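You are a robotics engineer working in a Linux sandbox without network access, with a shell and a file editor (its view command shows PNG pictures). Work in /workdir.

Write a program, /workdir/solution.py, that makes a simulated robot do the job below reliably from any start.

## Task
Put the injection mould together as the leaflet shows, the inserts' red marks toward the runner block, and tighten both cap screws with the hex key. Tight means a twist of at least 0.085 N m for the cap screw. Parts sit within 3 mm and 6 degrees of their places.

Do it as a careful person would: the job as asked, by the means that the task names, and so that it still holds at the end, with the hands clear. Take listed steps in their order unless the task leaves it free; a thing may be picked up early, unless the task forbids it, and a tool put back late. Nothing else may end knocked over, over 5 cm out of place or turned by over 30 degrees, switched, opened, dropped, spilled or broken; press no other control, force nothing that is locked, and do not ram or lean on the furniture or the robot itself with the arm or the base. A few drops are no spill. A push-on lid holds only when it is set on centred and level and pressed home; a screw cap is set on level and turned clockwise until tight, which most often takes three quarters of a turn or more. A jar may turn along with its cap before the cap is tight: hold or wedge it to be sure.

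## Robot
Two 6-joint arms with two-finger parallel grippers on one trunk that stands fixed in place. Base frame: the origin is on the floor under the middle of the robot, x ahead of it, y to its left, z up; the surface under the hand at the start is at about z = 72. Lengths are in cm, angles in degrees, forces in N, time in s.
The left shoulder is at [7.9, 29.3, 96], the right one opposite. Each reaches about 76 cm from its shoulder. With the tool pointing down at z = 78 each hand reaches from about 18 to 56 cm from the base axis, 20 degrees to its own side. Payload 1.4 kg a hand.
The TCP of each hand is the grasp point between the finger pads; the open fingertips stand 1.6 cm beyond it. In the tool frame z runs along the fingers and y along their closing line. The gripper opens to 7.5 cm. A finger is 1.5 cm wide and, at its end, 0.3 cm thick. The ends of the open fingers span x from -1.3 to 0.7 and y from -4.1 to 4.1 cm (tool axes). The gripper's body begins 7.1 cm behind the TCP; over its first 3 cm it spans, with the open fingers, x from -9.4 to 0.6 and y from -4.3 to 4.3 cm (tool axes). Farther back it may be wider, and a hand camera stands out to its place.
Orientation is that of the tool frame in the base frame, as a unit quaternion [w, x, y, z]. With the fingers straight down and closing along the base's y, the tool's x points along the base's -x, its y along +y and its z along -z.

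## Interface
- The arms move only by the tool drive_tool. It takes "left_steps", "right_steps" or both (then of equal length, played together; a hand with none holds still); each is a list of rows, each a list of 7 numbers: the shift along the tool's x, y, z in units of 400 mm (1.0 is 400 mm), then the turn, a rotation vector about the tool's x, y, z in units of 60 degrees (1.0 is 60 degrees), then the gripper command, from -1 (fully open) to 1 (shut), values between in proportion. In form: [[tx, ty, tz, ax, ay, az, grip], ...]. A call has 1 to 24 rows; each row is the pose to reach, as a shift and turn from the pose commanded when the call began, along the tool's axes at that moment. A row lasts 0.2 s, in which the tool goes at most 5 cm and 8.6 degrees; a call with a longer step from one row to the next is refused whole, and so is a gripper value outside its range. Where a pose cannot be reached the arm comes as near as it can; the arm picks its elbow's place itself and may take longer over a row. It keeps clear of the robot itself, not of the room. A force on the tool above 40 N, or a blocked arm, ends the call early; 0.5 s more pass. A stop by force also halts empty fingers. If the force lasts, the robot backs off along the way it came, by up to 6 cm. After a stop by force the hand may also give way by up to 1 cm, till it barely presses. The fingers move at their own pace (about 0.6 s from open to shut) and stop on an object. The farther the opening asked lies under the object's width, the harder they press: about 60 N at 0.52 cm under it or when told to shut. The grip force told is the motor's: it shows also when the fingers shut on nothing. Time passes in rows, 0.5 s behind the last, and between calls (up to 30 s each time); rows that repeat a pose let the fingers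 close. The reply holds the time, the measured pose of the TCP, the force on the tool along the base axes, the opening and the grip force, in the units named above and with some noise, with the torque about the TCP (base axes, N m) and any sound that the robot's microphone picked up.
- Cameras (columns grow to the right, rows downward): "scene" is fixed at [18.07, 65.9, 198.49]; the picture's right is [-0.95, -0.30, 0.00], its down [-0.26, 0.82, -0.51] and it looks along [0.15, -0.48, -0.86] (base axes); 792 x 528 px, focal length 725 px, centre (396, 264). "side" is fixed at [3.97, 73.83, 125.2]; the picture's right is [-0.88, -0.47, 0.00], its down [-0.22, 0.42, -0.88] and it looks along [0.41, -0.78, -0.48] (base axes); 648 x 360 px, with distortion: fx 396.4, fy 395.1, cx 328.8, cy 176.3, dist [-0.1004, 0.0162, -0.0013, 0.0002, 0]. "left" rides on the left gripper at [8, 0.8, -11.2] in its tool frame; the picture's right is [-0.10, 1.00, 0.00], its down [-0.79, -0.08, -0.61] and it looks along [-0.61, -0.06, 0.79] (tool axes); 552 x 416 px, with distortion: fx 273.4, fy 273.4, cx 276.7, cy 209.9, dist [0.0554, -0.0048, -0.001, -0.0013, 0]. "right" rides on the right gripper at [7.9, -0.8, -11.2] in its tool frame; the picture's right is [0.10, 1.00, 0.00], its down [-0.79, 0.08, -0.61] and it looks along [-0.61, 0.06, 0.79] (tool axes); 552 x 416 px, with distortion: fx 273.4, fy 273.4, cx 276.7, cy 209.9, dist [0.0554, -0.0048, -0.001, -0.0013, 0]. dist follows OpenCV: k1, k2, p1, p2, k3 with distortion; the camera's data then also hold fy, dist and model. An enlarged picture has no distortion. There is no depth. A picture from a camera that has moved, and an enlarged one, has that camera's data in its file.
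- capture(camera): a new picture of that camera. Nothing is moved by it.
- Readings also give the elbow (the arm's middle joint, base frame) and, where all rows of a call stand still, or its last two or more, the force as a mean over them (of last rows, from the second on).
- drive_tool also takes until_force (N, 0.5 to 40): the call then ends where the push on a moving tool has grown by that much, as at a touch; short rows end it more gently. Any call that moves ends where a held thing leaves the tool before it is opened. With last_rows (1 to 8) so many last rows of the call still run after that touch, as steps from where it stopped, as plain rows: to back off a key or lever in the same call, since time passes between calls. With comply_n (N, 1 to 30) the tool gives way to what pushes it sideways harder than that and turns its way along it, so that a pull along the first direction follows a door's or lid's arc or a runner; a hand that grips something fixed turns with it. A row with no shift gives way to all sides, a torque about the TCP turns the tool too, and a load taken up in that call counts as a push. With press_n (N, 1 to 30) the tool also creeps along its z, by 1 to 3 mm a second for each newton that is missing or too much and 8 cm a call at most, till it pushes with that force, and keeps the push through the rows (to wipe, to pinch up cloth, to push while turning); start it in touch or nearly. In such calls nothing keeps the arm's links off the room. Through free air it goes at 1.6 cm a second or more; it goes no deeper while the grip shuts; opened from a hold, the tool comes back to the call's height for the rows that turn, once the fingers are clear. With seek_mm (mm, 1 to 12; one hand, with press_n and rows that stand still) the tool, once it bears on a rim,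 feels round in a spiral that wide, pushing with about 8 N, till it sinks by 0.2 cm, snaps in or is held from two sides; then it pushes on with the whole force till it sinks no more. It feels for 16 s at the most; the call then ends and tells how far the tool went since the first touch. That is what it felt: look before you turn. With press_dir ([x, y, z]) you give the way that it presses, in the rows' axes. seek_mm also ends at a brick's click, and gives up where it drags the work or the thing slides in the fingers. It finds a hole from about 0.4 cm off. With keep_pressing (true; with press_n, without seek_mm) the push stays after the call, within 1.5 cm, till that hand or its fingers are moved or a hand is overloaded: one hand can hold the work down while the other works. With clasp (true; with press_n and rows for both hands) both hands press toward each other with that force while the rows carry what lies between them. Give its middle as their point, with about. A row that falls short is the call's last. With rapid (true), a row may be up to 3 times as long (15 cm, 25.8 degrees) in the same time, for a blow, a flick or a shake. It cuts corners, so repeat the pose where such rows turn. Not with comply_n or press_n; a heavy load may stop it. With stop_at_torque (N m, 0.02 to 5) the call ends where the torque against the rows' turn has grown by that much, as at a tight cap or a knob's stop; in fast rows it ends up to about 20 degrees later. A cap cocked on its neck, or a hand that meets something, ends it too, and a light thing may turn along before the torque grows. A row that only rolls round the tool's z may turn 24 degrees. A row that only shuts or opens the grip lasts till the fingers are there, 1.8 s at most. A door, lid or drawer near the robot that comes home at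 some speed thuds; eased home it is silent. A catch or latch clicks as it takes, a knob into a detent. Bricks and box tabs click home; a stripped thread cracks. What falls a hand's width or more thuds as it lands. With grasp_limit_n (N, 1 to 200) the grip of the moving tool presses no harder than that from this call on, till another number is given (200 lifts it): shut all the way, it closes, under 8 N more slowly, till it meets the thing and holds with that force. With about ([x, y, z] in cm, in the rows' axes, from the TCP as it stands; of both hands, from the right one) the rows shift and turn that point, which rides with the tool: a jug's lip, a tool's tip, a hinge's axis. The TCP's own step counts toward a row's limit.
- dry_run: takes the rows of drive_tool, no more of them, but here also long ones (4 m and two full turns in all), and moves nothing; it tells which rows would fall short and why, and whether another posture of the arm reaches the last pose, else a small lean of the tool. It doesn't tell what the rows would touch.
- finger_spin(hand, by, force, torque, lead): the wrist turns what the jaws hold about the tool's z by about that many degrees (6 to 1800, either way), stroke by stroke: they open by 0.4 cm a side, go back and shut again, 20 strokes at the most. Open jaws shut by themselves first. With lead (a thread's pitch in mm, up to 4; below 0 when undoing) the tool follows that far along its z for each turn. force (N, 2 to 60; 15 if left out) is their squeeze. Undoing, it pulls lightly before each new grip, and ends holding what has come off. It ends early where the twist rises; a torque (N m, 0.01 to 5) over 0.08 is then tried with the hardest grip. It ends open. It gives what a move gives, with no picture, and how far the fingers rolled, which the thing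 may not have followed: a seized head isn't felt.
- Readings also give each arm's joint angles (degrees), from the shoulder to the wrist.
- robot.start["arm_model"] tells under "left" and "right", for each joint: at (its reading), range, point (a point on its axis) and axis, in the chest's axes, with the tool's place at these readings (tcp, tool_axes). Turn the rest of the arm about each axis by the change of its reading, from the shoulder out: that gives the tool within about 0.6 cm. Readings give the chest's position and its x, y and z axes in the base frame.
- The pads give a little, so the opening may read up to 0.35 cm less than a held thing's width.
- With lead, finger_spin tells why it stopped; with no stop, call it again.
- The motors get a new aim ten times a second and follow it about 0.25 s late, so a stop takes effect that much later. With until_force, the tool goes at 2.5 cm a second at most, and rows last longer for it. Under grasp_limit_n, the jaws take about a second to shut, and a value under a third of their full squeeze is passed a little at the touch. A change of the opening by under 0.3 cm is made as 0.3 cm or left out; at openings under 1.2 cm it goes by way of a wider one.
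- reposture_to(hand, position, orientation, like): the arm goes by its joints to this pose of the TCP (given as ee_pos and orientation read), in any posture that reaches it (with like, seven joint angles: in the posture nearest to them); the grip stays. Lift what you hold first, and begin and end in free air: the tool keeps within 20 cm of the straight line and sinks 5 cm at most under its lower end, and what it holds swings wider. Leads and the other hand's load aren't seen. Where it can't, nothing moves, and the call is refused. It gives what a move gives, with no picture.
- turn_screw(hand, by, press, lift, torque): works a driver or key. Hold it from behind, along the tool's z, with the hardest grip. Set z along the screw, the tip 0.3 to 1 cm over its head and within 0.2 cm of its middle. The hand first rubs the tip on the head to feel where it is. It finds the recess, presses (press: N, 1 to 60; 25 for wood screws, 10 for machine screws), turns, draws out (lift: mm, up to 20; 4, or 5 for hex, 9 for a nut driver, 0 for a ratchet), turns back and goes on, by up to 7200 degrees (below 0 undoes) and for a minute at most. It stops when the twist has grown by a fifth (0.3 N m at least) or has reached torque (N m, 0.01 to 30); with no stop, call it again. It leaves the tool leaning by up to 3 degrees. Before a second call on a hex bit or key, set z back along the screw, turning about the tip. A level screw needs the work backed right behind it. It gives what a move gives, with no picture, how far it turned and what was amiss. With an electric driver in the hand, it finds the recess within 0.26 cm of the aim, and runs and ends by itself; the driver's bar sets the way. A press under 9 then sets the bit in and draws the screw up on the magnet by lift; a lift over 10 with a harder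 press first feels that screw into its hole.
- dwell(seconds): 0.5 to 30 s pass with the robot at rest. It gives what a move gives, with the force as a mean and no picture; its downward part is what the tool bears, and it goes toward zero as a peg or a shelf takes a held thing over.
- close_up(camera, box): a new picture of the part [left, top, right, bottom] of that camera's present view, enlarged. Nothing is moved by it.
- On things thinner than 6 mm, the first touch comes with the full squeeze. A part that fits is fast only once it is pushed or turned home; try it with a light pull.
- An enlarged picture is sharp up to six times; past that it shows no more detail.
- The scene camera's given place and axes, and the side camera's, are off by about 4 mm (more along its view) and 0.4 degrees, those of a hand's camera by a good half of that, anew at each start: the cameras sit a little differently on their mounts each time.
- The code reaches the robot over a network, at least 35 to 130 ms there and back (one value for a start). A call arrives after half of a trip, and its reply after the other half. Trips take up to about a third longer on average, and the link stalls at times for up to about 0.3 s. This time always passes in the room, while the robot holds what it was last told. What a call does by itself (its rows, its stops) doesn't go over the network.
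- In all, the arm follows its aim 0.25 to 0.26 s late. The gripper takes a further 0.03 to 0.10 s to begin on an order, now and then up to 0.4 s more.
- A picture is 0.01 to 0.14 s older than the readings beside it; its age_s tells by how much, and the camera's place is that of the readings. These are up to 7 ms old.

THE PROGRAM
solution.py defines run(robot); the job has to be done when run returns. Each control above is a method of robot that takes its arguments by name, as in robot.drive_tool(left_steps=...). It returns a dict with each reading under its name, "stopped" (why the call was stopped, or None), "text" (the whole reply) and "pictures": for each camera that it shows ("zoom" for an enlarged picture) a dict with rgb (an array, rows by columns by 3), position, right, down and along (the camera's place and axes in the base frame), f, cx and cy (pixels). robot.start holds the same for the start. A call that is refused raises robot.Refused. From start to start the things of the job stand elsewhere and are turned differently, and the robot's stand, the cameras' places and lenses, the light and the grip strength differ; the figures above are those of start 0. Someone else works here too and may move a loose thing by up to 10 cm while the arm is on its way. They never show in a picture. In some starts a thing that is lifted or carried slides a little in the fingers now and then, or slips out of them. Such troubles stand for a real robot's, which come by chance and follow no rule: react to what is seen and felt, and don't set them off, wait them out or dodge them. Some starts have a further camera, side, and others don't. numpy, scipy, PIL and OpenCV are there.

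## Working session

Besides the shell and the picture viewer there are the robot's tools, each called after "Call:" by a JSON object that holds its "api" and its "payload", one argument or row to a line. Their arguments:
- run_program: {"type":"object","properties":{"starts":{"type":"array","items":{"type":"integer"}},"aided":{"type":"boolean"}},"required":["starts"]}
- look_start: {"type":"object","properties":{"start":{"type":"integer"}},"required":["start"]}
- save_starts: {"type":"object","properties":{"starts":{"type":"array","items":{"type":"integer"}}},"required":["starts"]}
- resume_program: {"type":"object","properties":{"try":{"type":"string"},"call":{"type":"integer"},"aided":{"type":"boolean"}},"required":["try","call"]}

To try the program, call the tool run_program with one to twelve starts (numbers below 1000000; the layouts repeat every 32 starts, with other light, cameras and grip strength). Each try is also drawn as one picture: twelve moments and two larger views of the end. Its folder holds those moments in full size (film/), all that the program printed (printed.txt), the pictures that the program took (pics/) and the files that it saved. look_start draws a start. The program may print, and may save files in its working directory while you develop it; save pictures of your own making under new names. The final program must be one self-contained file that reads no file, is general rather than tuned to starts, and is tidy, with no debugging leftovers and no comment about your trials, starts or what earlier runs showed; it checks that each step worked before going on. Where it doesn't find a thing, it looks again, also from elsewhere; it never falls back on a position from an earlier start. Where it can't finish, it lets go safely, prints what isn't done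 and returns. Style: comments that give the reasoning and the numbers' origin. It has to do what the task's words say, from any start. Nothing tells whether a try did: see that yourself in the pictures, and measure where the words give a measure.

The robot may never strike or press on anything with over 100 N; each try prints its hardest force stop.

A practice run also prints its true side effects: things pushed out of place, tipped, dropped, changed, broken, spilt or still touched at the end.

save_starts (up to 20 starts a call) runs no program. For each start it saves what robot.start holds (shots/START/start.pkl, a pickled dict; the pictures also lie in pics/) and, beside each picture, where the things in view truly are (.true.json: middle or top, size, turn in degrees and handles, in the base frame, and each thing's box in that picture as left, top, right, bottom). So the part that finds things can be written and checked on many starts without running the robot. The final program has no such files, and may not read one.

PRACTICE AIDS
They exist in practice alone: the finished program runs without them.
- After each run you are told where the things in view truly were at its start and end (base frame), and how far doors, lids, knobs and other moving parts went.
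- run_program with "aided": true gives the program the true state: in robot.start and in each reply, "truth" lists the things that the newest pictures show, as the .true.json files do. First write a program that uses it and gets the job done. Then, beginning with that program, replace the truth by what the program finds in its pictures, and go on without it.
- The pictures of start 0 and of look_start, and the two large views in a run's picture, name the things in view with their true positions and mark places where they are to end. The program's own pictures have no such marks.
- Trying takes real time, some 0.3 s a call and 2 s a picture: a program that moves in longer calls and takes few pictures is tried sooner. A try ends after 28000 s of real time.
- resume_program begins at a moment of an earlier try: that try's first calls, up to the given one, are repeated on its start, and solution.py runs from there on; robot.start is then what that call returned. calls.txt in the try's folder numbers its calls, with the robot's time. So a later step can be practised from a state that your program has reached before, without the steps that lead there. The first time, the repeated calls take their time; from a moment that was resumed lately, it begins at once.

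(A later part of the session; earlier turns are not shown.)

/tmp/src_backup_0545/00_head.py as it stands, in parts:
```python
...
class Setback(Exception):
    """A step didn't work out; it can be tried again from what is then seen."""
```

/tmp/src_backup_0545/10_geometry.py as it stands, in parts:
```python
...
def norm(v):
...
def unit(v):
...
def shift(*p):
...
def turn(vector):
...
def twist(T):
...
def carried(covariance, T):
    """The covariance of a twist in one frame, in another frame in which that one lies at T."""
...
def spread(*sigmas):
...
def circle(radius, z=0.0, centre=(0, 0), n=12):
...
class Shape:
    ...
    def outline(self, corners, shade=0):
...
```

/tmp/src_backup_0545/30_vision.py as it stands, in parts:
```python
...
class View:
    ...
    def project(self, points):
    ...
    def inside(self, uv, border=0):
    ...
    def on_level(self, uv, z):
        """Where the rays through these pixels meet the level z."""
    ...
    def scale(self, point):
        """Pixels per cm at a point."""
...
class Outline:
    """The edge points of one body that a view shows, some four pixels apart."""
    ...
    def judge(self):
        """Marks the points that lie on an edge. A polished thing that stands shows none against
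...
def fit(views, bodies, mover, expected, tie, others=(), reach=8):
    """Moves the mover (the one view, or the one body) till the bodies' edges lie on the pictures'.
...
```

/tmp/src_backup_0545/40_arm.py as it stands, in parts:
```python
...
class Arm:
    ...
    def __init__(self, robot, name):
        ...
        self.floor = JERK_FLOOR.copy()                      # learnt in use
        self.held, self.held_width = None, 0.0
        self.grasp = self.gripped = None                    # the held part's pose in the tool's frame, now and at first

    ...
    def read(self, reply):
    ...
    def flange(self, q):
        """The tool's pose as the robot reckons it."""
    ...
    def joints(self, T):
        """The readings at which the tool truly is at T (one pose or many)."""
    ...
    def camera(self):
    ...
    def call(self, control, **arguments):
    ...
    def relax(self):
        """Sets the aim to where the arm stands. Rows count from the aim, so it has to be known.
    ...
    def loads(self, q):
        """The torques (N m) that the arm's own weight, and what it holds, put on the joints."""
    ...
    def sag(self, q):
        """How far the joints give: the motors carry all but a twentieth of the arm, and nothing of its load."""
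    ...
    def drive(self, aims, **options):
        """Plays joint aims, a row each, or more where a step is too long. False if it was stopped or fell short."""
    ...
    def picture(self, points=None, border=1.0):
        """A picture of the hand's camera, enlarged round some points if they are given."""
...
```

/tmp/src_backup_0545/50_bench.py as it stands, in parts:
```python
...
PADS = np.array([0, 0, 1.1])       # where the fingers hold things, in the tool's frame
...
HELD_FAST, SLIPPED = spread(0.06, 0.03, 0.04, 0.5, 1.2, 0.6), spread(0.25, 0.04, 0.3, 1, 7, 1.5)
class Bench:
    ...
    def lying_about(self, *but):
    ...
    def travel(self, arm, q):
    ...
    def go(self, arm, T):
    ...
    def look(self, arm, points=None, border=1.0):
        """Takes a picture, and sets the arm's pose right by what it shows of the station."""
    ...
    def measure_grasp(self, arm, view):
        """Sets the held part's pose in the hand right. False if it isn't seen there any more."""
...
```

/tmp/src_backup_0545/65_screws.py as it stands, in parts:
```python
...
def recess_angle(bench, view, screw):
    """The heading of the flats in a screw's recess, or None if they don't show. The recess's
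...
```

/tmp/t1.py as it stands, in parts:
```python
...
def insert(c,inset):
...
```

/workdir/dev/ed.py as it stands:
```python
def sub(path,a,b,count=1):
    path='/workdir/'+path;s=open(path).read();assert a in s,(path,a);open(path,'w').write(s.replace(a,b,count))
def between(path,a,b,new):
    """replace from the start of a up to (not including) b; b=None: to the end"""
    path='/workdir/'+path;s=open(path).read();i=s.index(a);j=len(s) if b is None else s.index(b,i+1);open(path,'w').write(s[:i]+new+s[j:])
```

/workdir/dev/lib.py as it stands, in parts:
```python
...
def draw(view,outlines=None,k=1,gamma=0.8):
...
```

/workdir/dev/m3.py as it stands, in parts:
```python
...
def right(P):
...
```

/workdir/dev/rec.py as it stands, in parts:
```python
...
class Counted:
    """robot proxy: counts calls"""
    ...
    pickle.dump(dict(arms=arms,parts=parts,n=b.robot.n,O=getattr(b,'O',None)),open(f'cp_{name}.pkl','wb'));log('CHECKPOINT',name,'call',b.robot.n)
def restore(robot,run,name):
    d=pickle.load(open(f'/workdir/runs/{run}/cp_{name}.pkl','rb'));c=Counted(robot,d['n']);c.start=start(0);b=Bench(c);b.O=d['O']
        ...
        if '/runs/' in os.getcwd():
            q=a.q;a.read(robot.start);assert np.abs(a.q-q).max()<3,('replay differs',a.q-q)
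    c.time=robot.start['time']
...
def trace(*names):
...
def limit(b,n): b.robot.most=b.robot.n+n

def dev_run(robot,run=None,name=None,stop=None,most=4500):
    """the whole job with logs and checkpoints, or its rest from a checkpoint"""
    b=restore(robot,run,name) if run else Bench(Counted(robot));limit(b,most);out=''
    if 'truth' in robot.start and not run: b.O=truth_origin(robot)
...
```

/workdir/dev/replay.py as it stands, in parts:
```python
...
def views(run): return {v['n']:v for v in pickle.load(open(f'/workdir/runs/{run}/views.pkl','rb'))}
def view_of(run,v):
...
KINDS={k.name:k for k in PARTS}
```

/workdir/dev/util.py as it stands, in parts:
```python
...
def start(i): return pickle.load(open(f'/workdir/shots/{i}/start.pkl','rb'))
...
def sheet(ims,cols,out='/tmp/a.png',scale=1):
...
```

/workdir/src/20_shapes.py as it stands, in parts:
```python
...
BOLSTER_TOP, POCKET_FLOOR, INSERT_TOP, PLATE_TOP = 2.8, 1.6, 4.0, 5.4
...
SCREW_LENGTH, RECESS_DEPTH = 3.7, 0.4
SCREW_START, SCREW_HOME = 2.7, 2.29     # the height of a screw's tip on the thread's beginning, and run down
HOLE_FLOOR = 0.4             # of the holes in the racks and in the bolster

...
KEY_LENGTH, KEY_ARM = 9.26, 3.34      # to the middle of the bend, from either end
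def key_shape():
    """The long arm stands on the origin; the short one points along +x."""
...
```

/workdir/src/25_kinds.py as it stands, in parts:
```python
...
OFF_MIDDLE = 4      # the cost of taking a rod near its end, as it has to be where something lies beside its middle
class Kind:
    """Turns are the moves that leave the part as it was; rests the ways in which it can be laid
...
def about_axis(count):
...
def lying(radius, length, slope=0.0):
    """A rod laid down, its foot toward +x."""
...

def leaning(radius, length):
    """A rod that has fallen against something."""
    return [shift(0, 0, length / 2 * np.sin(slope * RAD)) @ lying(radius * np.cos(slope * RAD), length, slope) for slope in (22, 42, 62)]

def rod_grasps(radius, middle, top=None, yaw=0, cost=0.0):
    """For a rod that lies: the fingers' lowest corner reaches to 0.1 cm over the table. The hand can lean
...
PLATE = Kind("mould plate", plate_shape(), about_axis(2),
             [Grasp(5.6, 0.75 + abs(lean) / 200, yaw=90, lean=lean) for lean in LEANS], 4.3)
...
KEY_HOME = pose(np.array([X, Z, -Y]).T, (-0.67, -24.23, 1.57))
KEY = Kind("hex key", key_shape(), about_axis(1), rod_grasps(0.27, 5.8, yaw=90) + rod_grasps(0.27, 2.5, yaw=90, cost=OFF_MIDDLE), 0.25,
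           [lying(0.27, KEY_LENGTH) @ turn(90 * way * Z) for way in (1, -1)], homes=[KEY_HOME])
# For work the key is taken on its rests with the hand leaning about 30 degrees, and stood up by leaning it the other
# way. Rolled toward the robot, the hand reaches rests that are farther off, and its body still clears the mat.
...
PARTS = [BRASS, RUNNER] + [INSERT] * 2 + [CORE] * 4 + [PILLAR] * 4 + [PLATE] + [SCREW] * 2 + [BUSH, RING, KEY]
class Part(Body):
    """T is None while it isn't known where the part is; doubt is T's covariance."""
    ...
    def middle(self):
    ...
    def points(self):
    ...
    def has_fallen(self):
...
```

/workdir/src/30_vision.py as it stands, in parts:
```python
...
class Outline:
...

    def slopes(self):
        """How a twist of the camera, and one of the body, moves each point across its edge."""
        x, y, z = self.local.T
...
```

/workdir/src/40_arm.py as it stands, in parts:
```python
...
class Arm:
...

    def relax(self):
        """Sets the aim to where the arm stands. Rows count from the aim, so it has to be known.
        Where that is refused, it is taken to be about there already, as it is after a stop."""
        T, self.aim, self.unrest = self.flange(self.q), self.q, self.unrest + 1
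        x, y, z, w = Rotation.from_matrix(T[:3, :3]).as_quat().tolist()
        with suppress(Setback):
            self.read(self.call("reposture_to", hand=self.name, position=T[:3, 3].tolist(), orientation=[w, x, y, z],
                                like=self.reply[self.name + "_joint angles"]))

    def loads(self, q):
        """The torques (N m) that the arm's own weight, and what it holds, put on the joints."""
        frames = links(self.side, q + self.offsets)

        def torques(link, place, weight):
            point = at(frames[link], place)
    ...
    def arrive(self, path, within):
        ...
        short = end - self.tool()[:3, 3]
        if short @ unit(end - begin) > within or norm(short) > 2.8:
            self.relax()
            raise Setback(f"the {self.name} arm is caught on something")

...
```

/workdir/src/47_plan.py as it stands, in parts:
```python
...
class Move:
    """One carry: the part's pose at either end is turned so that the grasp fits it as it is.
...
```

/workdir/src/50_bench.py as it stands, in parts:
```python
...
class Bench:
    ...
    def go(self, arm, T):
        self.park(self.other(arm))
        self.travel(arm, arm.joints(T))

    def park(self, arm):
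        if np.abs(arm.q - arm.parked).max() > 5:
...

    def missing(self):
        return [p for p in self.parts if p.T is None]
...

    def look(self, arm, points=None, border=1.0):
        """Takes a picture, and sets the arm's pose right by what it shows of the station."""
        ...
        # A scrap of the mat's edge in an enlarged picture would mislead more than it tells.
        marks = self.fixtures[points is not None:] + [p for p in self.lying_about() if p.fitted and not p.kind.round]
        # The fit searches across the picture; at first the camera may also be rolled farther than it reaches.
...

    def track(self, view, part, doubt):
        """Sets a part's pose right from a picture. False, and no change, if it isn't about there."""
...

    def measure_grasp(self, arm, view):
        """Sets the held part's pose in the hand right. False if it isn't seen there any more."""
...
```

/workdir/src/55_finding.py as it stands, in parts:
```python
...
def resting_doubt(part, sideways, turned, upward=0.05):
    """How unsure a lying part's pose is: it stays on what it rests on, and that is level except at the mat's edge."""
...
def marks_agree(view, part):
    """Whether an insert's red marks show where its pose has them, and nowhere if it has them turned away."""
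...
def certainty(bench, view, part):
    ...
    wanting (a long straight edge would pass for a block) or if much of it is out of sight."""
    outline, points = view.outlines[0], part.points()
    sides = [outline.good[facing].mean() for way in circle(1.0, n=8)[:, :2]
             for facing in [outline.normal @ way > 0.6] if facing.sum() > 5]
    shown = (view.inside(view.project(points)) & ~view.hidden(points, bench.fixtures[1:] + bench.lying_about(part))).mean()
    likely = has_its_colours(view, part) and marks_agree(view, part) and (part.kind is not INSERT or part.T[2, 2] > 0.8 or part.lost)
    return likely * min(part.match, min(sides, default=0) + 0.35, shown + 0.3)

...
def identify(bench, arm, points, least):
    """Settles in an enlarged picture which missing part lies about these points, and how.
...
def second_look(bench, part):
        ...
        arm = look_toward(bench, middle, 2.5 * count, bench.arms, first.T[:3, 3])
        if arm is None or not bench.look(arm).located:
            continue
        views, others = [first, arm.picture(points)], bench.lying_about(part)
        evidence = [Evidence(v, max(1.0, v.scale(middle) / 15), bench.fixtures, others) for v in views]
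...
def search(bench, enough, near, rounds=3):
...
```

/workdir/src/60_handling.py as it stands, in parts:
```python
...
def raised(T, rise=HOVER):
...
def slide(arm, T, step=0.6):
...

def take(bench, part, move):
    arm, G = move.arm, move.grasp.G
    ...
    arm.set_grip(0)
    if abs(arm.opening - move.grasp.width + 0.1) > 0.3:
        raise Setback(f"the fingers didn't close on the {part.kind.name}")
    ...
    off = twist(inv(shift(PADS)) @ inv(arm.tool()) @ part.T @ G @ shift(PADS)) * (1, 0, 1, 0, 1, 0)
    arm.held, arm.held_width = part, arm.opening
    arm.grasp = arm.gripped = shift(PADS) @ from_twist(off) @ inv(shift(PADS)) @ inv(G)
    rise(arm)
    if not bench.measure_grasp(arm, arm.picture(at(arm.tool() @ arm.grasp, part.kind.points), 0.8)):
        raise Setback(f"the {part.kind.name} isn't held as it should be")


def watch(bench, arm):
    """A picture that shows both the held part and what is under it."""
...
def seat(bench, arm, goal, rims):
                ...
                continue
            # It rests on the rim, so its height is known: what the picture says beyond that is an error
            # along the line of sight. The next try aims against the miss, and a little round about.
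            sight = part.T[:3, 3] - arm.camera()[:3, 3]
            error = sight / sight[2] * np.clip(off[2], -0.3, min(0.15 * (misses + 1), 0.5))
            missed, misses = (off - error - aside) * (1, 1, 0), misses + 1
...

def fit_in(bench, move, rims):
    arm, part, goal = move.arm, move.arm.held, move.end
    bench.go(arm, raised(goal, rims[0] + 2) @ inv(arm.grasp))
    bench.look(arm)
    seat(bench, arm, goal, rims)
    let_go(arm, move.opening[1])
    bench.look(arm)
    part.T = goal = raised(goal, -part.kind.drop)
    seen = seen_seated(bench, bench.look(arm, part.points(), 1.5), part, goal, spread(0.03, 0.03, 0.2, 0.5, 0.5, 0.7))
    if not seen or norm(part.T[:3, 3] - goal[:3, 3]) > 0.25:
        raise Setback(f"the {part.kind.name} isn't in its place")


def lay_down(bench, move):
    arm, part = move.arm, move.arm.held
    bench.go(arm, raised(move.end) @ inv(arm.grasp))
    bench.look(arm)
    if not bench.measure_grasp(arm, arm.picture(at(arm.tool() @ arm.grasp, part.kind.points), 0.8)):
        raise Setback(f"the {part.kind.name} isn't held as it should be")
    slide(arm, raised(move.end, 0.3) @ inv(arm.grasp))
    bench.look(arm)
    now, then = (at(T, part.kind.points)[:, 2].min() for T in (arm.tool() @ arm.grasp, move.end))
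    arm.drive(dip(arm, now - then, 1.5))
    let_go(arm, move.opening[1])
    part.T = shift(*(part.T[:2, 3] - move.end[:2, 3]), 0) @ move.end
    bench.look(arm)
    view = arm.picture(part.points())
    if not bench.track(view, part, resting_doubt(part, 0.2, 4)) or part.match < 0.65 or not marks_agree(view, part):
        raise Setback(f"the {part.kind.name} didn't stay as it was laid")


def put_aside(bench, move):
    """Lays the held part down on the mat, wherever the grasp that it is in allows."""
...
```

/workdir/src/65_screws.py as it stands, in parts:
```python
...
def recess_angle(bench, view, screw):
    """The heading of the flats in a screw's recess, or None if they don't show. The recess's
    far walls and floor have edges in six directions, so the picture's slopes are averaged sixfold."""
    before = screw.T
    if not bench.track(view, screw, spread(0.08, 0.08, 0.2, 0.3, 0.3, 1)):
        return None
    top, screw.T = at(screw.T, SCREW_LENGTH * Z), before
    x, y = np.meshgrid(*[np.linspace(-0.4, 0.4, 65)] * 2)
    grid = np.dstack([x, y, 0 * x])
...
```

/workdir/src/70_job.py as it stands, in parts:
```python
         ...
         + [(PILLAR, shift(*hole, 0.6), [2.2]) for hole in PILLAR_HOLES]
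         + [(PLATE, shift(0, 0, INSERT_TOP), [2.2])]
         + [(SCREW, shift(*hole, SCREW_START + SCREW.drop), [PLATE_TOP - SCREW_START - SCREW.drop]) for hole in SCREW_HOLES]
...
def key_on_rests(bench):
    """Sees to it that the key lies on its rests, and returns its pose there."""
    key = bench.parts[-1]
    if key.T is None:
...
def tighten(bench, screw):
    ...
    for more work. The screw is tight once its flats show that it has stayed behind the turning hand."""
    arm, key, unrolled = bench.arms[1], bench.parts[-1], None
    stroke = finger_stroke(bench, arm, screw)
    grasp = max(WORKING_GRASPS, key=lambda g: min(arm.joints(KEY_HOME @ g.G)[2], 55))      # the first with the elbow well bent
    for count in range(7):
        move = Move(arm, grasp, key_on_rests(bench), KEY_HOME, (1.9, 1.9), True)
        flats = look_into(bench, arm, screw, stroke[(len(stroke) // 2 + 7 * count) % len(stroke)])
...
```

```bash
cd /workdir; cp -r src /tmp/src_backup_0730; ./p - <<'E'
from ed import *
# 1. the plate's play
sub('src/20_shapes.py',"HOLE_FLOOR = 0.4 ","PLATE_SEAT = shift(0, 0, INSERT_TOP)\nHOLE_FLOOR = 0.4 ")
sub('src/70_job.py',"(PLATE, shift(0, 0, INSERT_TOP), [2.2])","(PLATE, PLATE_SEAT, [2.2])")
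sub('src/50_bench.py',"""    def missing(self):""","""    def first(self, kind):
        return self.parts[PARTS.index(kind)]

    def missing(self):""")
sub('src/50_bench.py',"def look(self, arm, points=None, border=1.0):","def look(self, arm, points=None, border=1.0, but=None):")
sub('src/50_bench.py',"[p for p in self.lying_about() if p.fitted and not p.kind.round]","[p for p in self.lying_about(but) if p.fitted and not p.kind.round]")
sub('src/50_bench.py',"""    def track(self, view, part, doubt):""","""    def look_at_mould(self, arm):
        \"\"\"The plate shifts by a millimetre or two on its pillars. This look doesn't go by it, but measures it.\"\"\"
        plate = self.first(PLATE)
        view = self.look(arm, but=plate)
        if plate.fitted and view.located:
            self.track(view, plate, spread(0.08, 0.08, 0.001, 0.001, 0.001, 0.3))
        return view

    def in_mould(self, T):
        \"\"\"A place in the mould, moved along with the plate once that is on.\"\"\"
        plate = self.first(PLATE)
        return plate.T @ inv(PLATE_SEAT) @ T if plate.fitted else T

    def track(self, view, part, doubt):""")
between('src/60_handling.py',"def fit_in(","def put_aside(",'''def fit_in(bench, move, rims):
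    arm, part = move.arm, move.arm.held
    bench.go(arm, raised(move.end, rims[0] + 2) @ inv(arm.grasp))
    check_hold(bench, arm)
    bench.look_at_mould(arm)
    seat(bench, arm, bench.in_mould(move.end), rims)
    let_go(arm, move.opening[1])
    bench.look_at_mould(arm)
    part.T = goal = bench.in_mould(raised(move.end, -part.kind.drop))
    seen = seen_seated(bench, bench.look(arm, part.points(), 1.5), part, goal, spread(0.04, 0.04, 0.2, 0.5, 0.5, 0.7))
    if not seen or norm(part.T[:3, 3] - goal[:3, 3]) > 0.25:
        raise Setback(f"the {part.kind.name} isn't in its place")


def lay_down(bench, move):
    arm, part = move.arm, move.arm.held
    bench.go(arm, raised(move.end) @ inv(arm.grasp))
    bench.look(arm)
    check_hold(bench, arm)
    slide(arm, raised(move.end, 0.3) @ inv(arm.grasp))
    bench.look(arm)
    now, then = (at(T, part.kind.points)[:, 2].min() for T in (arm.tool() @ arm.grasp, move.end))
    arm.drive(dip(arm, now - then, 1.5))
    let_go(arm, move.opening[1])
    part.T = shift(*(part.T[:2, 3] - move.end[:2, 3]), 0) @ move.end
    bench.look(arm)
    view = arm.picture(part.points())
    if not bench.track(view, part, resting_doubt(part, 0.2, 4)) or part.match < 0.65 or not marks_agree(view, part):
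        raise Setback(f"the {part.kind.name} didn't stay as it was laid")


''')
sub('src/70_job.py',"""    if arm is None or not bench.look(arm).located:
        return False
    part.T, points, fits = None, at(goal, part.kind.points), []""","""    if arm is None or not bench.look_at_mould(arm).located:
        return False
    goal = bench.in_mould(goal)
    part.T, points, fits = None, at(goal, part.kind.points), []""")
sub('src/65_screws.py',"""    bench.look(arm)
    return recess_angle(""","""    bench.look_at_mould(arm)
    return recess_angle(""")
sub('src/65_screws.py','''    """The heading of the flats in a screw's recess, or None if they don't show. The recess's
    far walls and floor have edges in six directions, so the picture's slopes are averaged sixfold."""
    before = screw.T
    if not bench.track(view, screw, spread(0.08, 0.08, 0.2, 0.3, 0.3, 1)):
        return None
    top, screw.T = at(screw.T, SCREW_LENGTH * Z), before
''','''    """Sets a screw's place right, and tells the heading of the flats in its recess, or None if they don't show. The
    recess's far walls and floor have edges in six directions, so the picture's slopes are averaged sixfold."""
    height = screw.T[2, 3]       # this is known better than a picture tells it
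    if not bench.track(view, screw, spread(0.08, 0.08, 0.2, 0.3, 0.3, 1)):
        return None
    top = at(screw.T, SCREW_LENGTH * Z)
    screw.T = shift(*view.on_level(view.project(top), height + SCREW_LENGTH)[0, :2], height)
''')
# 2. the aim
between('src/40_arm.py',"    def relax(self):","    def loads(",'''    def relax(self):
        """Sets the aim to where the arm stands. Rows count from the aim, so it has to be known, and the robot
        changes it without a word where it keeps clear of itself. After a stop, it is about there already."""
        aim, self.unrest = self.q - self.sag(self.q), self.unrest + 1
        T = self.flange(aim)
        x, y, z, w = Rotation.from_matrix(T[:3, :3]).as_quat().tolist()
        try:
            self.read(self.call("reposture_to", hand=self.name, position=T[:3, 3].tolist(), orientation=[w, x, y, z],
                                like=self.reply[self.name + "_joint angles"]))
            self.aim = aim
        except Setback:
            self.aim = self.q if self.aim is None else self.aim

''')
sub('src/40_arm.py',"""        if short @ unit(end - begin) > within or norm(short) > 2.8:
            self.relax()
            raise""","""        if norm(short) > 0.6:
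            self.relax()
        if short @ unit(end - begin) > within or norm(short) > 2.8:
            raise""")
sub('src/50_bench.py',"""        self.travel(arm, arm.joints(T))
""","""        self.travel(arm, arm.joints(T))
        arm.relax()
""")
# 3. slides in the fingers
sub('src/30_vision.py',"""    def slopes(self):
        \"\"\"How a twist of the camera""","""    def weakest_side(self):
        \"\"\"The least share of points on an edge, among those that face one of eight ways.\"\"\"
        sides = [self.good[facing].mean() for way in circle(1.0, n=8)[:, :2] for facing in [self.normal @ way > 0.6] if facing.sum() > 5]
        return min(sides, default=0)

    def slopes(self):
        \"\"\"How a twist of the camera""")
sub('src/55_finding.py',"""    outline, points = view.outlines[0], part.points()
    sides = [outline.good[facing].mean() for way in circle(1.0, n=8)[:, :2]
             for facing in [outline.normal @ way > 0.6] if facing.sum() > 5]
""","""    points = part.points()
""")
sub('src/55_finding.py',"min(sides, default=0) + 0.35","view.outlines[0].weakest_side() + 0.35")
between('src/50_bench.py',"    def measure_grasp(",None,'''    def measure_grasp(self, arm, view, slides=()):
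        """Sets the held part's pose in the hand right. False if it isn't seen there any more. A rod that has
        slid along itself fits but for its end: with slides to try (cm), each side of the outline has to fit."""
        part, view.hiders = arm.held, view.hiders[:1]
        fits, hidden = [], False
        for doubt, slid in [(HELD_FAST, 0), (SLIPPED, 0)] + [(SLIPPED, slid) for slid in slides]:
            part.T, score = arm.tool() @ arm.gripped @ shift(0, 0, slid), 0
            if self.track(view, part, carried(doubt, inv(arm.gripped) @ shift(PADS))):
                score = min(part.match, view.outlines[0].weakest_side() + 0.6 if slides else 1)
                fits.append((score - 0.12 * (doubt is SLIPPED), doubt is SLIPPED, part.T))
            hidden |= doubt is HELD_FAST and part.seen < 25
            if score > 0.75 or doubt is HELD_FAST and part.seen < 70:
                break
        if fits:
            _, slipped, part.T = max(fits, key=lambda f: f[0])
            arm.grasp = inv(arm.tool()) @ part.T
            if slipped:
                arm.gripped = arm.grasp
        part.T = arm.tool() @ arm.grasp
        return bool(fits) or hidden or part.shape.polished
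''')
sub('src/60_handling.py',"def take(bench, part, move):",'''def check_hold(bench, arm):
    """Makes sure that the part is still in the fingers, and finds out whether it has slid. A long one's foot is enough."""
    kind = arm.held.kind
    view = arm.picture(at(arm.tool() @ arm.grasp, kind.points[kind.points[:, 2] < 5]), 1.2)
    if not bench.measure_grasp(arm, view, (-0.5, 0.5, -1, 1)):
        raise Setback(f"the {kind.name} isn't held as it should be")


def take(bench, part, move):''')
sub('src/60_handling.py',"""    if not bench.measure_grasp(arm, arm.picture(at(arm.tool() @ arm.grasp, part.kind.points), 0.8)):
        raise Setback(f"the {part.kind.name} isn't held as it should be")


def watch""","""    check_hold(bench, arm)


def watch""")
sub('src/65_screws.py',"""        bench.look(arm)
        seat(""","""        check_hold(bench, arm)
        bench.look(arm)
        seat(""")
sub('src/60_handling.py',"    if abs(arm.opening - move.grasp.width + 0.1) > 0.3:","    if not 0.95 * move.grasp.width - 0.35 < arm.opening < move.grasp.width + 0.2:      # pads and fingers give")
# 4. shallow sight
sub('src/60_handling.py',"""            # It rests on the rim, so its height is known: what the picture says beyond that is an error
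            # along the line of sight. The next try aims against the miss, and a little round about.
            sight = part.T[:3, 3] - arm.camera()[:3, 3]
            error = sight / sight[2] * np.clip(off[2], -0.3, min(0.15 * (misses + 1), 0.5))""","""            # It rests on the rim, so its height is known: what the picture says beyond that is an error, for the
            # most part along the line of sight. The next try aims against the miss, and a little round about.
            sight = unit(part.T[:3, 3] - arm.camera()[:3, 3])
            error = (Z - sight * (1, 1, 0)) * np.clip(off[2], -0.3, min(0.15 * (misses + 1), 0.5))""")
# 5. a fallen key
sub('src/25_kinds.py','''def leaning(radius, length):
    """A rod that has fallen against something."""
    return [shift(0, 0, length / 2 * np.sin(slope * RAD)) @ lying(radius * np.cos(slope * RAD), length, slope) for slope in (22, 42, 62)]''','''def leaning(radius, length, slopes=(22, 42, 62)):
    """A rod that has fallen against something."""
    return [shift(0, 0, length / 2 * np.sin(abs(slope) * RAD)) @ lying(radius * np.cos(slope * RAD), length, slope) for slope in slopes]''')
sub('src/25_kinds.py',"""           [lying(0.27, KEY_LENGTH) @ turn(90 * way * Z) for way in (1, -1)], homes=[KEY_HOME])""","""           [lying(0.27, KEY_LENGTH) @ turn(90 * way * Z) for way in (1, -1)],
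           [T @ turn(90 * way * Z) for T in leaning(0.27, KEY_LENGTH, (-28, -11, 11, 28)) for way in (1, -1)], [KEY_HOME])""")
sub('src/70_job.py',"key = bench.parts[-1]","key = bench.first(KEY)")
sub('src/70_job.py',"bench.arms[1], bench.parts[-1], None","bench.arms[1], bench.first(KEY), None")
E
cat > /tmp/an2.py <<'E'
# careful hold check on recorded views
from replay import *
import re
class B(Bench):
    def __init__(s): s.fixtures=fix;s.parts=[];s.arms=[]
class A: pass
b=B()
for run in sys.argv[1:]:
    V=views(run);seen=set();n=0;odd=[]
    txt=open(f'/workdir/runs/{run}/log.txt').read().split('\n')
    ids=[]
    for k,l in enumerate(txt):
        m=re.match(r'  track #(\d+)',l)
        if m and V.get(int(m.group(1)),{}).get('held') and not re.match(r'  look  |KEY|  track',txt[k-1]) and not txt[k+1].startswith('KEY'): ids.append(int(m.group(1)))
    for i in ids:
        v=V[i];w=view_of(run,v);a=A();a.held=Part(KINDS[v['kind']],v['P'])
        tool=w.T@v['hiders'][0];a.tool=lambda:tool;a.gripped=a.grasp=g=inv(tool)@v['P']
        ok=b.measure_grasp(a,w,(-.5,.5,-1,1));d=twist(inv(g)@a.grasp);n+=1
        if not ok or norm(d[:3])>.15: print(run,i,v['kind'],round(v['match'],2),ok,d,round(a.held.match,2))
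    print(run,n)
E
./p /tmp/an2.py 041_start{0,1,4,5,6,8,10,11,12,18,26,27}
```

```text
041_start0 31
041_start1 37
041_start4 35
041_start5 1438 hex key 0.75 True [ 0.37 -0.9   0.81 -8.54 -3.55 -0.08] 0.99
041_start5 1446 hex key 0.76 True [  0.47  -1.12   0.76 -10.07  -4.2   -0.09] 0.99
041_start5 37
041_start6 1167 hex key 0.73 True [ 0.07 -0.27  0.23 -1.65 -0.5  -0.01] 0.79
041_start6 1194 hex key 0.73 True [ 0.15 -0.53  0.25 -3.3  -1.08 -0.05] 0.83
041_start6 41
041_start8 726 core pin 0.75 True [-0.15 -0.01  0.11 -0.08 -1.48  0.03] 0.84
041_start8 37
041_start10 35
041_start11 817 core pin 0.72 True [-0.37  0.02  0.23  0.02 -3.24 -0.02] 0.85
041_start11 33
041_start12 32
041_start18 33
041_start26 45
041_start27 39
```

```bash
cd /workdir; cat >> /tmp/an2.py <<'E'
E
sed -e 's/if not ok or norm(d\[:3\])>.15: print(\(.*\))$/if not ok or norm(d[:3])>.15: a.held.T=tool@a.grasp;o=Outline(w,a.held,[]);o.search(4);o.judge();IM.append(cv2.imread(glob.glob(f"\/workdir\/runs\/{run}\/dbg\/{i:04d}_*")[0]));IM.append(draw(w,[o]))/' -e 's/^b=B()/b=B();IM=[]/' /tmp/an2.py > /tmp/an3.py; echo "sheet(IM,4,scale=.75)" >> /tmp/an3.py; ./p /tmp/an3.py 041_start{5,6,8,11}
```

```text
041_start5 37
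041_start6 41
041_start8 37
041_start11 33
```

View /tmp/a.png

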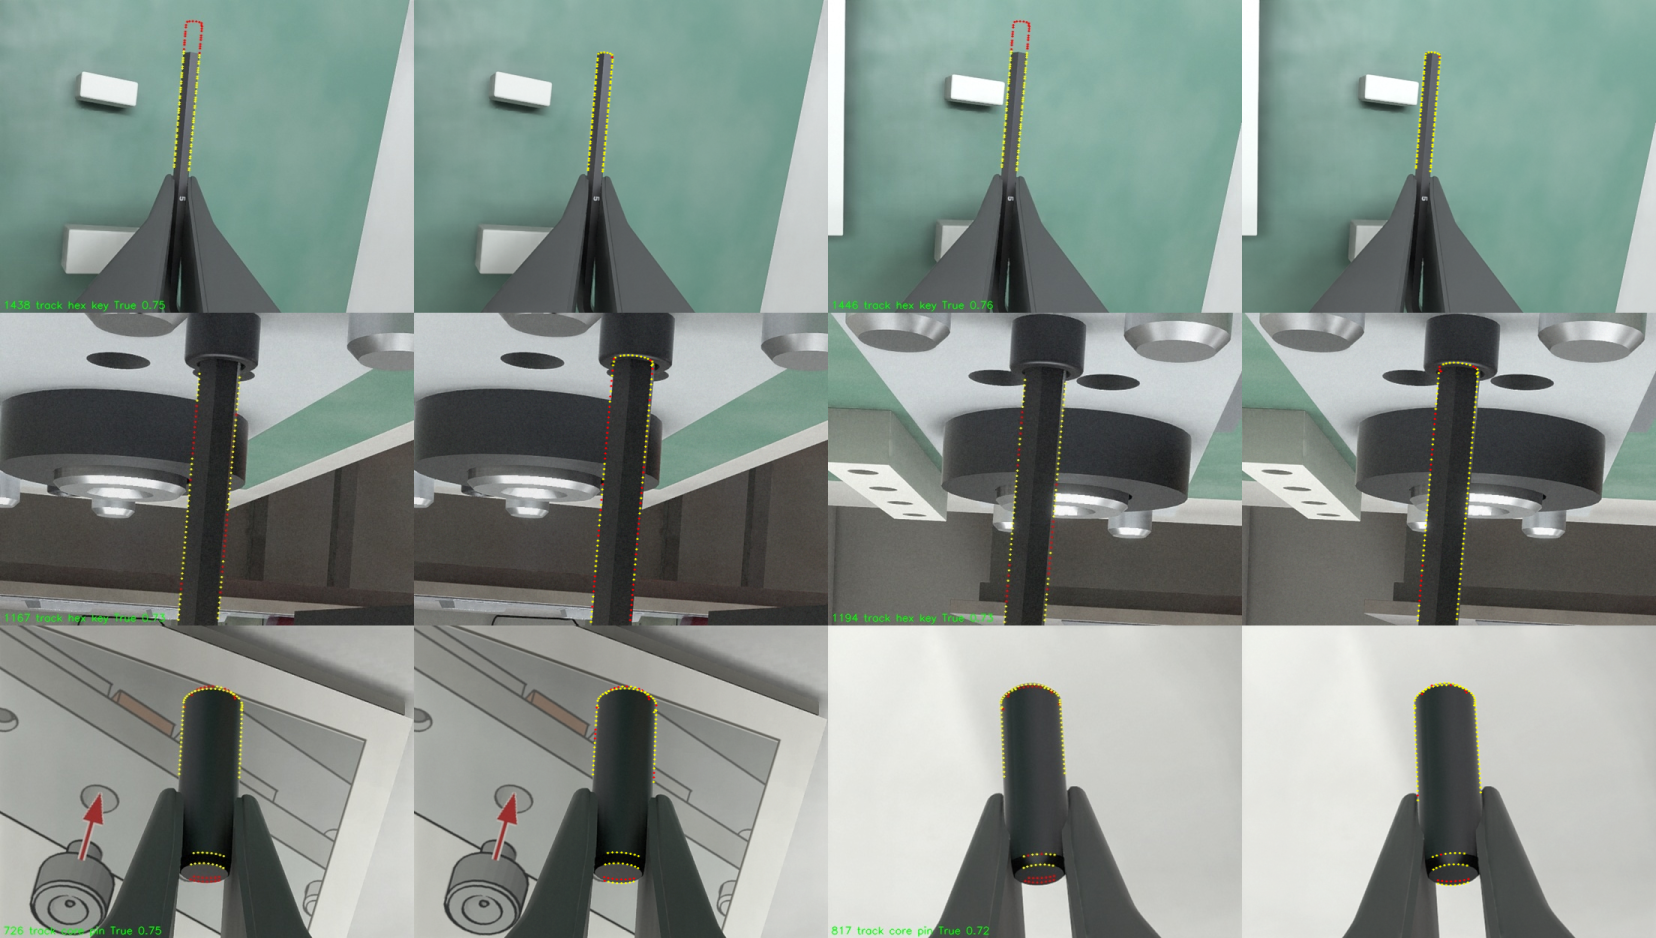

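```bash
cd /workdir; ./p - <<'E'
from replay import *
for s in (0,1,4,5,6,8,10,11,12,18,26,27):
    run=f'041_start{s}';V=views(run);n=0
    for i,v in V.items():
        u=V.get(i-1)
        if v.get('held') and u and u.get('held') and u['call']==v['call']:
            n+=1
            if v['ok'] and (not u['ok'] or v['match']-.12>u['match']):
                w=view_of(run,v);k=KINDS[v['kind']];a,b=at(u['P'],k.points),at(v['P'],k.points)
                ins=w.inside(w.project(a))&~w.hidden(a,[])
                app=np.linalg.norm(w.project(a)-w.project(b),axis=1)[ins].max()/w.scale(a.mean(0))
                print(s,i,v['kind'],round(u['match'],2),round(v['match'],2),'apparent %.2f'%app,'foot',(v['P']-u['P'])[:3,3],'rot %.1f'%norm(twist(inv(u['P'])@v['P'])[3:]))
    print('#',s,n)
E
```

```text
# 0 4
# 1 0
# 4 1
# 5 1
# 6 7
# 8 3
# 10 0
11 818 core pin 0.72 0.85 apparent 0.04 foot [-0.36  0.03  0.25] rot 3.3
# 11 1
# 12 0
# 18 1
# 26 3
# 27 4
```

```bash
cd /workdir; ./p - <<'E'
from ed import *
between('src/50_bench.py',"    def measure_grasp(",None,'''    def measure_grasp(self, arm, view, slides=()):
        """Sets the held part's pose in the hand right. False if it isn't seen there any more. A rod that has
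        slid along itself fits but for its end: with slides to try (cm), each side of the outline has to fit."""
        part, view.hiders = arm.held, view.hiders[:1]
        gripped, fits, hidden = arm.tool() @ arm.gripped, [], False
        for doubt, slid in [(HELD_FAST, 0), (SLIPPED, 0)] + [(SLIPPED, slid) for slid in slides]:
            part.T, score = gripped @ shift(0, 0, slid), 0
            if self.track(view, part, carried(doubt, inv(arm.gripped) @ shift(PADS))):
                outline = view.outlines[0]
                score = min(part.match, outline.weakest_side() + 0.6 if slides else 1)
                # A slip that hardly shows would be one along the line of sight, of which a picture tells too little.
                moved = np.linalg.norm(outline.uv - view.project(at(gripped, outline.edges[:, :3])), axis=1).max()
                if doubt is HELD_FAST or moved > 0.2 * view.scale(part.middle()):
                    fits.append((score - 0.12 * (doubt is SLIPPED), doubt is SLIPPED, part.T))
            hidden |= doubt is HELD_FAST and part.seen < 25
            if score > 0.75 or doubt is HELD_FAST and part.seen < 70:
                break
        if fits:
            _, slipped, part.T = max(fits, key=lambda f: f[0])
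            arm.grasp = inv(arm.tool()) @ part.T
            if slipped:
                arm.gripped, arm.slipped = arm.grasp, True
        part.T = arm.tool() @ arm.grasp
        return bool(fits) or hidden or part.shape.polished
''')
sub('src/40_arm.py',"self.held, self.held_width = None, 0.0","self.held, self.held_width, self.slipped = None, 0.0, False")
sub('src/60_handling.py',"arm.held, arm.held_width = part, arm.opening","arm.held, arm.held_width, arm.slipped = part, arm.opening, False")
sub('src/65_screws.py',"""        check_hold(bench, arm)
""","""        check_hold(bench, arm)
        if arm.slipped:       # the picture doesn't tell whether it has slid or swung, so it has to be taken anew
            raise Setback("the hex key has moved in the fingers")
""")
sub('src/70_job.py',"for count in range(7):\n        move = Move(arm, grasp","for count in range(9):\n        move = Move(arm, grasp")
E
./p /tmp/an2.py 041_start{5,6,8,11,27}; grep -E "CHECKPOINT (18|19)|PRINT" runs/041_start5/log.txt | tail -8; grep -n "no hex key" -B3 runs/041_start5/log.txt | cut -c1-120 | head -5; grep -v certainty runs/041_start5/log.txt | grep -A8 "doesn't get to its place" | cut -c1-140; ./p - <<'E'
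from replay import *
V=views('041_start5');print([(n,V[n]['call']) for n in (1490,1494,1495,1496,1497) if n in V])
E
```

```text
041_start5 1438 hex key 0.75 True [ 0.37 -0.9   0.81 -8.54 -3.55 -0.08] 0.99
041_start5 1446 hex key 0.76 True [  0.47  -1.12   0.76 -10.07  -4.2   -0.09] 0.99
041_start5 37
041_start6 1167 hex key 0.73 True [ 0.07 -0.27  0.23 -1.65 -0.5  -0.01] 0.79
041_start6 1194 hex key 0.73 True [ 0.15 -0.53  0.25 -3.3  -1.08 -0.05] 0.83
041_start6 41
041_start8 37
041_start11 33
041_start27 39
PRINT the cap screw isn't in its place
CHECKPOINT 18 call 1349
PRINT the hex key has missed the screw
CHECKPOINT 19 call 1523
PRINT the hex key has missed the screw
PRINT the right hand doesn't get to its place
PRINT no hex key is to be found
PRINT Not done: tightening a cap screw
4573-    follow 16 [-52.48 -47.64  44.39   0.31   0.3  -94.2 ] err [ 0.09  0.29 -1.07  1.63  0.2  -0.2 ] tip [-0.13  0.1
4574-    follow 12 [-27.     0.69  21.93 -17.85  -0.07  64.99] err [ 0.1   0.4   0.2  -0.21 -0.24 -0.19] tip [-0.11 -0.0
4575-  look #2667 left t=3884.2 ok=True 114/125 [-0.09 -0.3   0.05  0.01  0.06  0.1 ]
4576:PRINT no hex key is to be found
PRINT the right hand doesn't get to its place
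> recover hex key
  look #1473 right t=2163.1 ok=True 211/217 [ 0.09 -0.15 -0.08  0.17 -0.03  0.3 ]
  track #1474 hex key True 0.89/114 [ 0.17  0.02 -0.11  0.06 -2.36 -0.04]
  track #1475 hex key True 0.85/205 [ 0.08  0.03 -0.08  0.34  0.09 -0.16]
  track #1476 hex key True 0.76/136 [-0.13 -0.07 -0.6  -0.34  2.34  0.05]
  track #1477 hex key True 0.76/200 [ 0.08  0.03  0.12  0.36  0.03 -0.07]
  track #1478 hex key True 0.56/140 [-0.03  0.03  0.03 -0.02  0.13 -0.02]
  track #1479 hex key True 0.64/199 [ 0.05 -0.04  0.14 -0.62  0.27  0.06]
[(1490, 1642), (1494, 1649), (1495, 1649), (1496, 1651), (1497, 1653)]
```

```bash
cd /workdir; cat > /tmp/an4.py <<'E'
from replay import *
import rec
run='041_start5';V=views(run)
class R: start=dict(start(0)); Refused=Exception
b=rec.restore(R(),run,'19');key=b.first(KEY)
Bench.track=Bench.track.__closure__[[c.cell_contents.__name__ for c in Bench.track.__closure__].index('track')].cell_contents
calls={}
for n,v in V.items():
    if n>1472 and v['kind']=='hex key' and v['ok'] and v['match']>.7: calls.setdefault(v['call'],v)
IM=[]
for c,v in list(calls.items())[:8]:
    class A:
        def picture(s,*a): return w
    w=view_of(run,v);key.T=None;key.lost=True;t=time.time()
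    r=identify(b,A(),at(v['P'],KEY.points),.76)
    print(v['n'],r,None if key.T is None else (key.middle(),key.T[2,:3],key.has_fallen()),round(time.time()-t,1))
    if key.T is not None: o=Outline(w,key,[]);o.search(4);o.judge()
    IM.append(draw(w,[o] if key.T is not None else []))
sheet(IM,4,scale=.75)
E
./p /tmp/an4.py | grep -v certainty
```

```text
1474 True None 0.4
1476 False None 0.2
1482 True None 0.2
1485 False None 0.1
1486 False None 0.3
1489 False None 0.1
1494 True None 0.4
1542 False None 0.5
```

View /tmp/a.png

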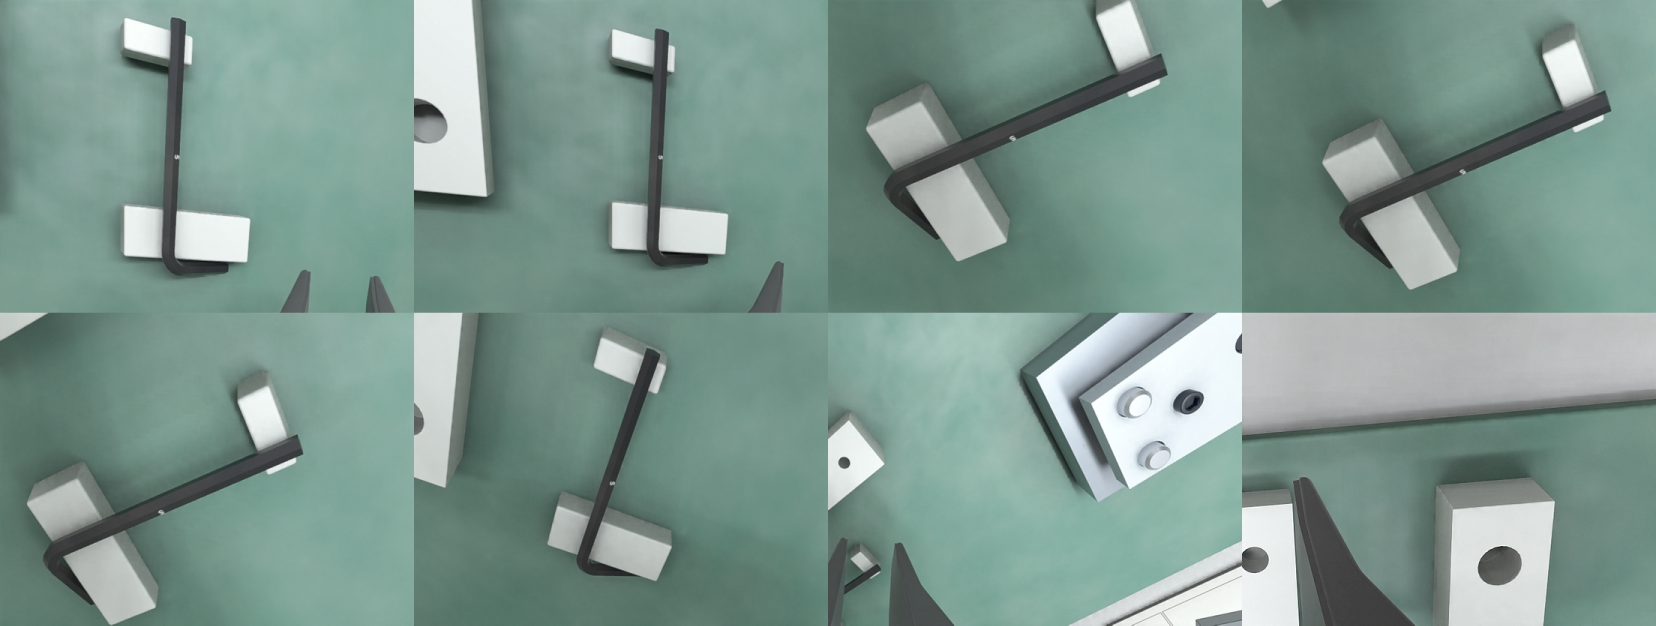

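```bash
cd /workdir; ./p - <<'E'
from ed import *
between('src/25_kinds.py',"KEY = Kind(","# For work",'''# A key that has fallen may lean on something with either end, or be rolled: its short arm hangs from a rest, or lies on one.
KEY_FALLS = ([T @ turn(90 * way * Z) for T in leaning(0.27, KEY_LENGTH, (-28, -11, 11, 28)) for way in (1, -1)]
             + [shift(0, 0, lift) @ lying(0.27, KEY_LENGTH) @ turn(roll * way * Z) for roll, lift in ((114, 1.3), (66, 0)) for way in (1, -1)])
KEY = Kind("hex key", key_shape(), about_axis(1), rod_grasps(0.27, 5.8, yaw=90) + rod_grasps(0.27, 2.5, yaw=90, cost=OFF_MIDDLE), 0.25,
           [lying(0.27, KEY_LENGTH) @ turn(90 * way * Z) for way in (1, -1)], KEY_FALLS, [KEY_HOME])
''')
E
./p /tmp/an4.py | cut -c1-150
```

```text
    certainty hex key 0.62 match 0.81 [  1.45 -30.34   2.25]
    certainty hex key 0.76 match 0.81 [  1.49 -30.14   2.03]
    certainty hex key 0.88 match 0.92 [  1.35 -30.51   1.08]
    certainty hex key 0.73 match 0.75 [  1.18 -30.66   3.65]
    certainty hex key 0.71 match 0.81 [  1.42 -30.2    2.35]
    certainty hex key 0.57 match 0.75 [  1.26 -30.14   3.24]
1474 False (array([  1.32, -30.52,   1.19]), array([-0.48,  0.88, -0.01]), np.True_) 0.6
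    certainty hex key 0.35 match 0.74 [ -1.63 -30.51   2.3 ]
    certainty hex key 0.39 match 0.78 [ -1.4  -30.46   1.17]
    certainty hex key 0.35 match 0.64 [ -1.89 -30.81   3.71]
    certainty hex key 0.35 match 0.78 [ -1.56 -30.31   1.91]
    certainty hex key 0.35 match 0.75 [ -1.34 -30.12   2.28]
1476 False None 0.4
    certainty hex key 1.00 match 1.00 [  1.3  -30.42   1.25]
    certainty hex key 0.42 match 0.80 [  1.38 -29.88   2.01]
    certainty hex key 0.42 match 0.87 [  1.35 -30.29   2.19]
    certainty hex key 0.50 match 0.64 [  0.57 -30.64   3.73]
    certainty hex key 0.42 match 0.71 [  1.43 -30.     2.28]
1482 False (array([  1.25, -30.39,   1.36]), array([-0.43,  0.9 , -0.04]), np.True_) 0.4
1485 False None 0.1
    certainty hex key 0.35 match 0.81 [ -1.46 -30.45   1.24]
    certainty hex key 0.00 match 0.88 [ -1.38 -30.42   2.28]
    certainty hex key 0.35 match 0.85 [ -1.76 -30.4    2.28]
    certainty hex key 0.00 match 0.86 [ -1.38 -30.47   2.26]
    certainty hex key 0.42 match 0.84 [ -1.69 -30.45   2.1 ]
    certainty hex key 0.35 match 0.82 [ -2.07 -30.92   3.1 ]
1486 False None 0.4
    certainty hex key 0.35 match 0.80 [  1.55 -30.22   1.6 ]
    certainty hex key 1.00 match 1.00 [  1.35 -30.42   1.14]
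    certainty hex key 0.44 match 0.71 [  1.39 -29.74   2.81]
1489 False (array([  1.35, -30.4 ,   1.19]), array([-0.46,  0.89, -0.01]), np.True_) 0.2
    certainty hex key 0.35 match 0.54 [-3.64 -7.47  3.69]
    certainty hex key 0.55 match 0.68 [-4.19 -8.05  5.01]
    certainty hex key 0.35 match 0.69 [-3.4  -7.4   3.07]
    certainty hex key 0.35 match 0.66 [-3.2  -8.1   2.81]
    certainty hex key 0.55 match 0.69 [-4.22 -8.14  5.09]
1494 False None 0.8
    certainty hex key 0.00 match 0.91 [ 8.3  42.15  1.06]
    certainty hex key 0.00 match 0.92 [ 8.32 41.94  0.82]
    certainty hex key 0.00 match 0.90 [ 8.65 42.34  1.04]
    certainty hex key 0.00 match 0.74 [ 7.68 42.4   2.28]
    certainty hex key 0.00 match 0.77 [ 7.68 42.41  2.56]
    certainty hex key 0.00 match 0.89 [ 8.61 41.82  0.41]
    certainty hex key 0.00 match 0.91 [ 8.47 42.03  1.19]
1542 False None 1.0
```

```bash
cd /workdir; ./p - <<'E'
from replay import *
V=views('041_start5');print(V[1473]['call'])
from ed import *
sub('dev/rec.py',"def restore(robot,run,name):","def restore(robot,run,name,strict=True):")
sub('dev/rec.py',"assert np.abs(a.q-q).max()<3,","a.aim=a.aim if strict else None;assert not strict or np.abs(a.q-q).max()<3,")
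sub('dev/rec.py',"def dev_run(robot,run=None,name=None,stop=None,most=4500):","def dev_run(robot,run=None,name=None,stop=None,most=4500,prep=None):")
sub('dev/rec.py',"b=restore(robot,run,name) if run else Bench(Counted(robot));limit(b,most);out=''","b=restore(robot,run,name,prep is None) if run else Bench(Counted(robot));limit(b,most);out=''\n    if prep: prep(b)")
E
sed -n 1610,1622p runs/041_start5/calls.txt
cat > solution.py <<'E'
import sys
sys.path.insert(0,'/workdir/dev')
import rec
rec.trace('take','lay_down','seat','line_up','try_rim','press_down','recover','search','second_look','put_aside','seen_in_mould','twirl','work_key')
def prep(b):
    k=b.first(rec.KEY);k.T=None;k.lost=True
def run(robot): rec.dev_run(robot,'041_start5','19',most=900,prep=prep)
E
```

```text
1629
1610 2153.3 s drive_tool
1611 2153.4 s close_up
1612 2154.4 s drive_tool
1613 2154.5 s close_up
1614 2155.5 s drive_tool
1615 2155.6 s close_up
1616 2156.6 s drive_tool
1617 2156.7 s close_up
1618 2157.7 s drive_tool
1619 2157.8 s close_up
1620 2158.8 s drive_tool
1621 2158.9 s close_up
1622 2159.9 s drive_tool
```

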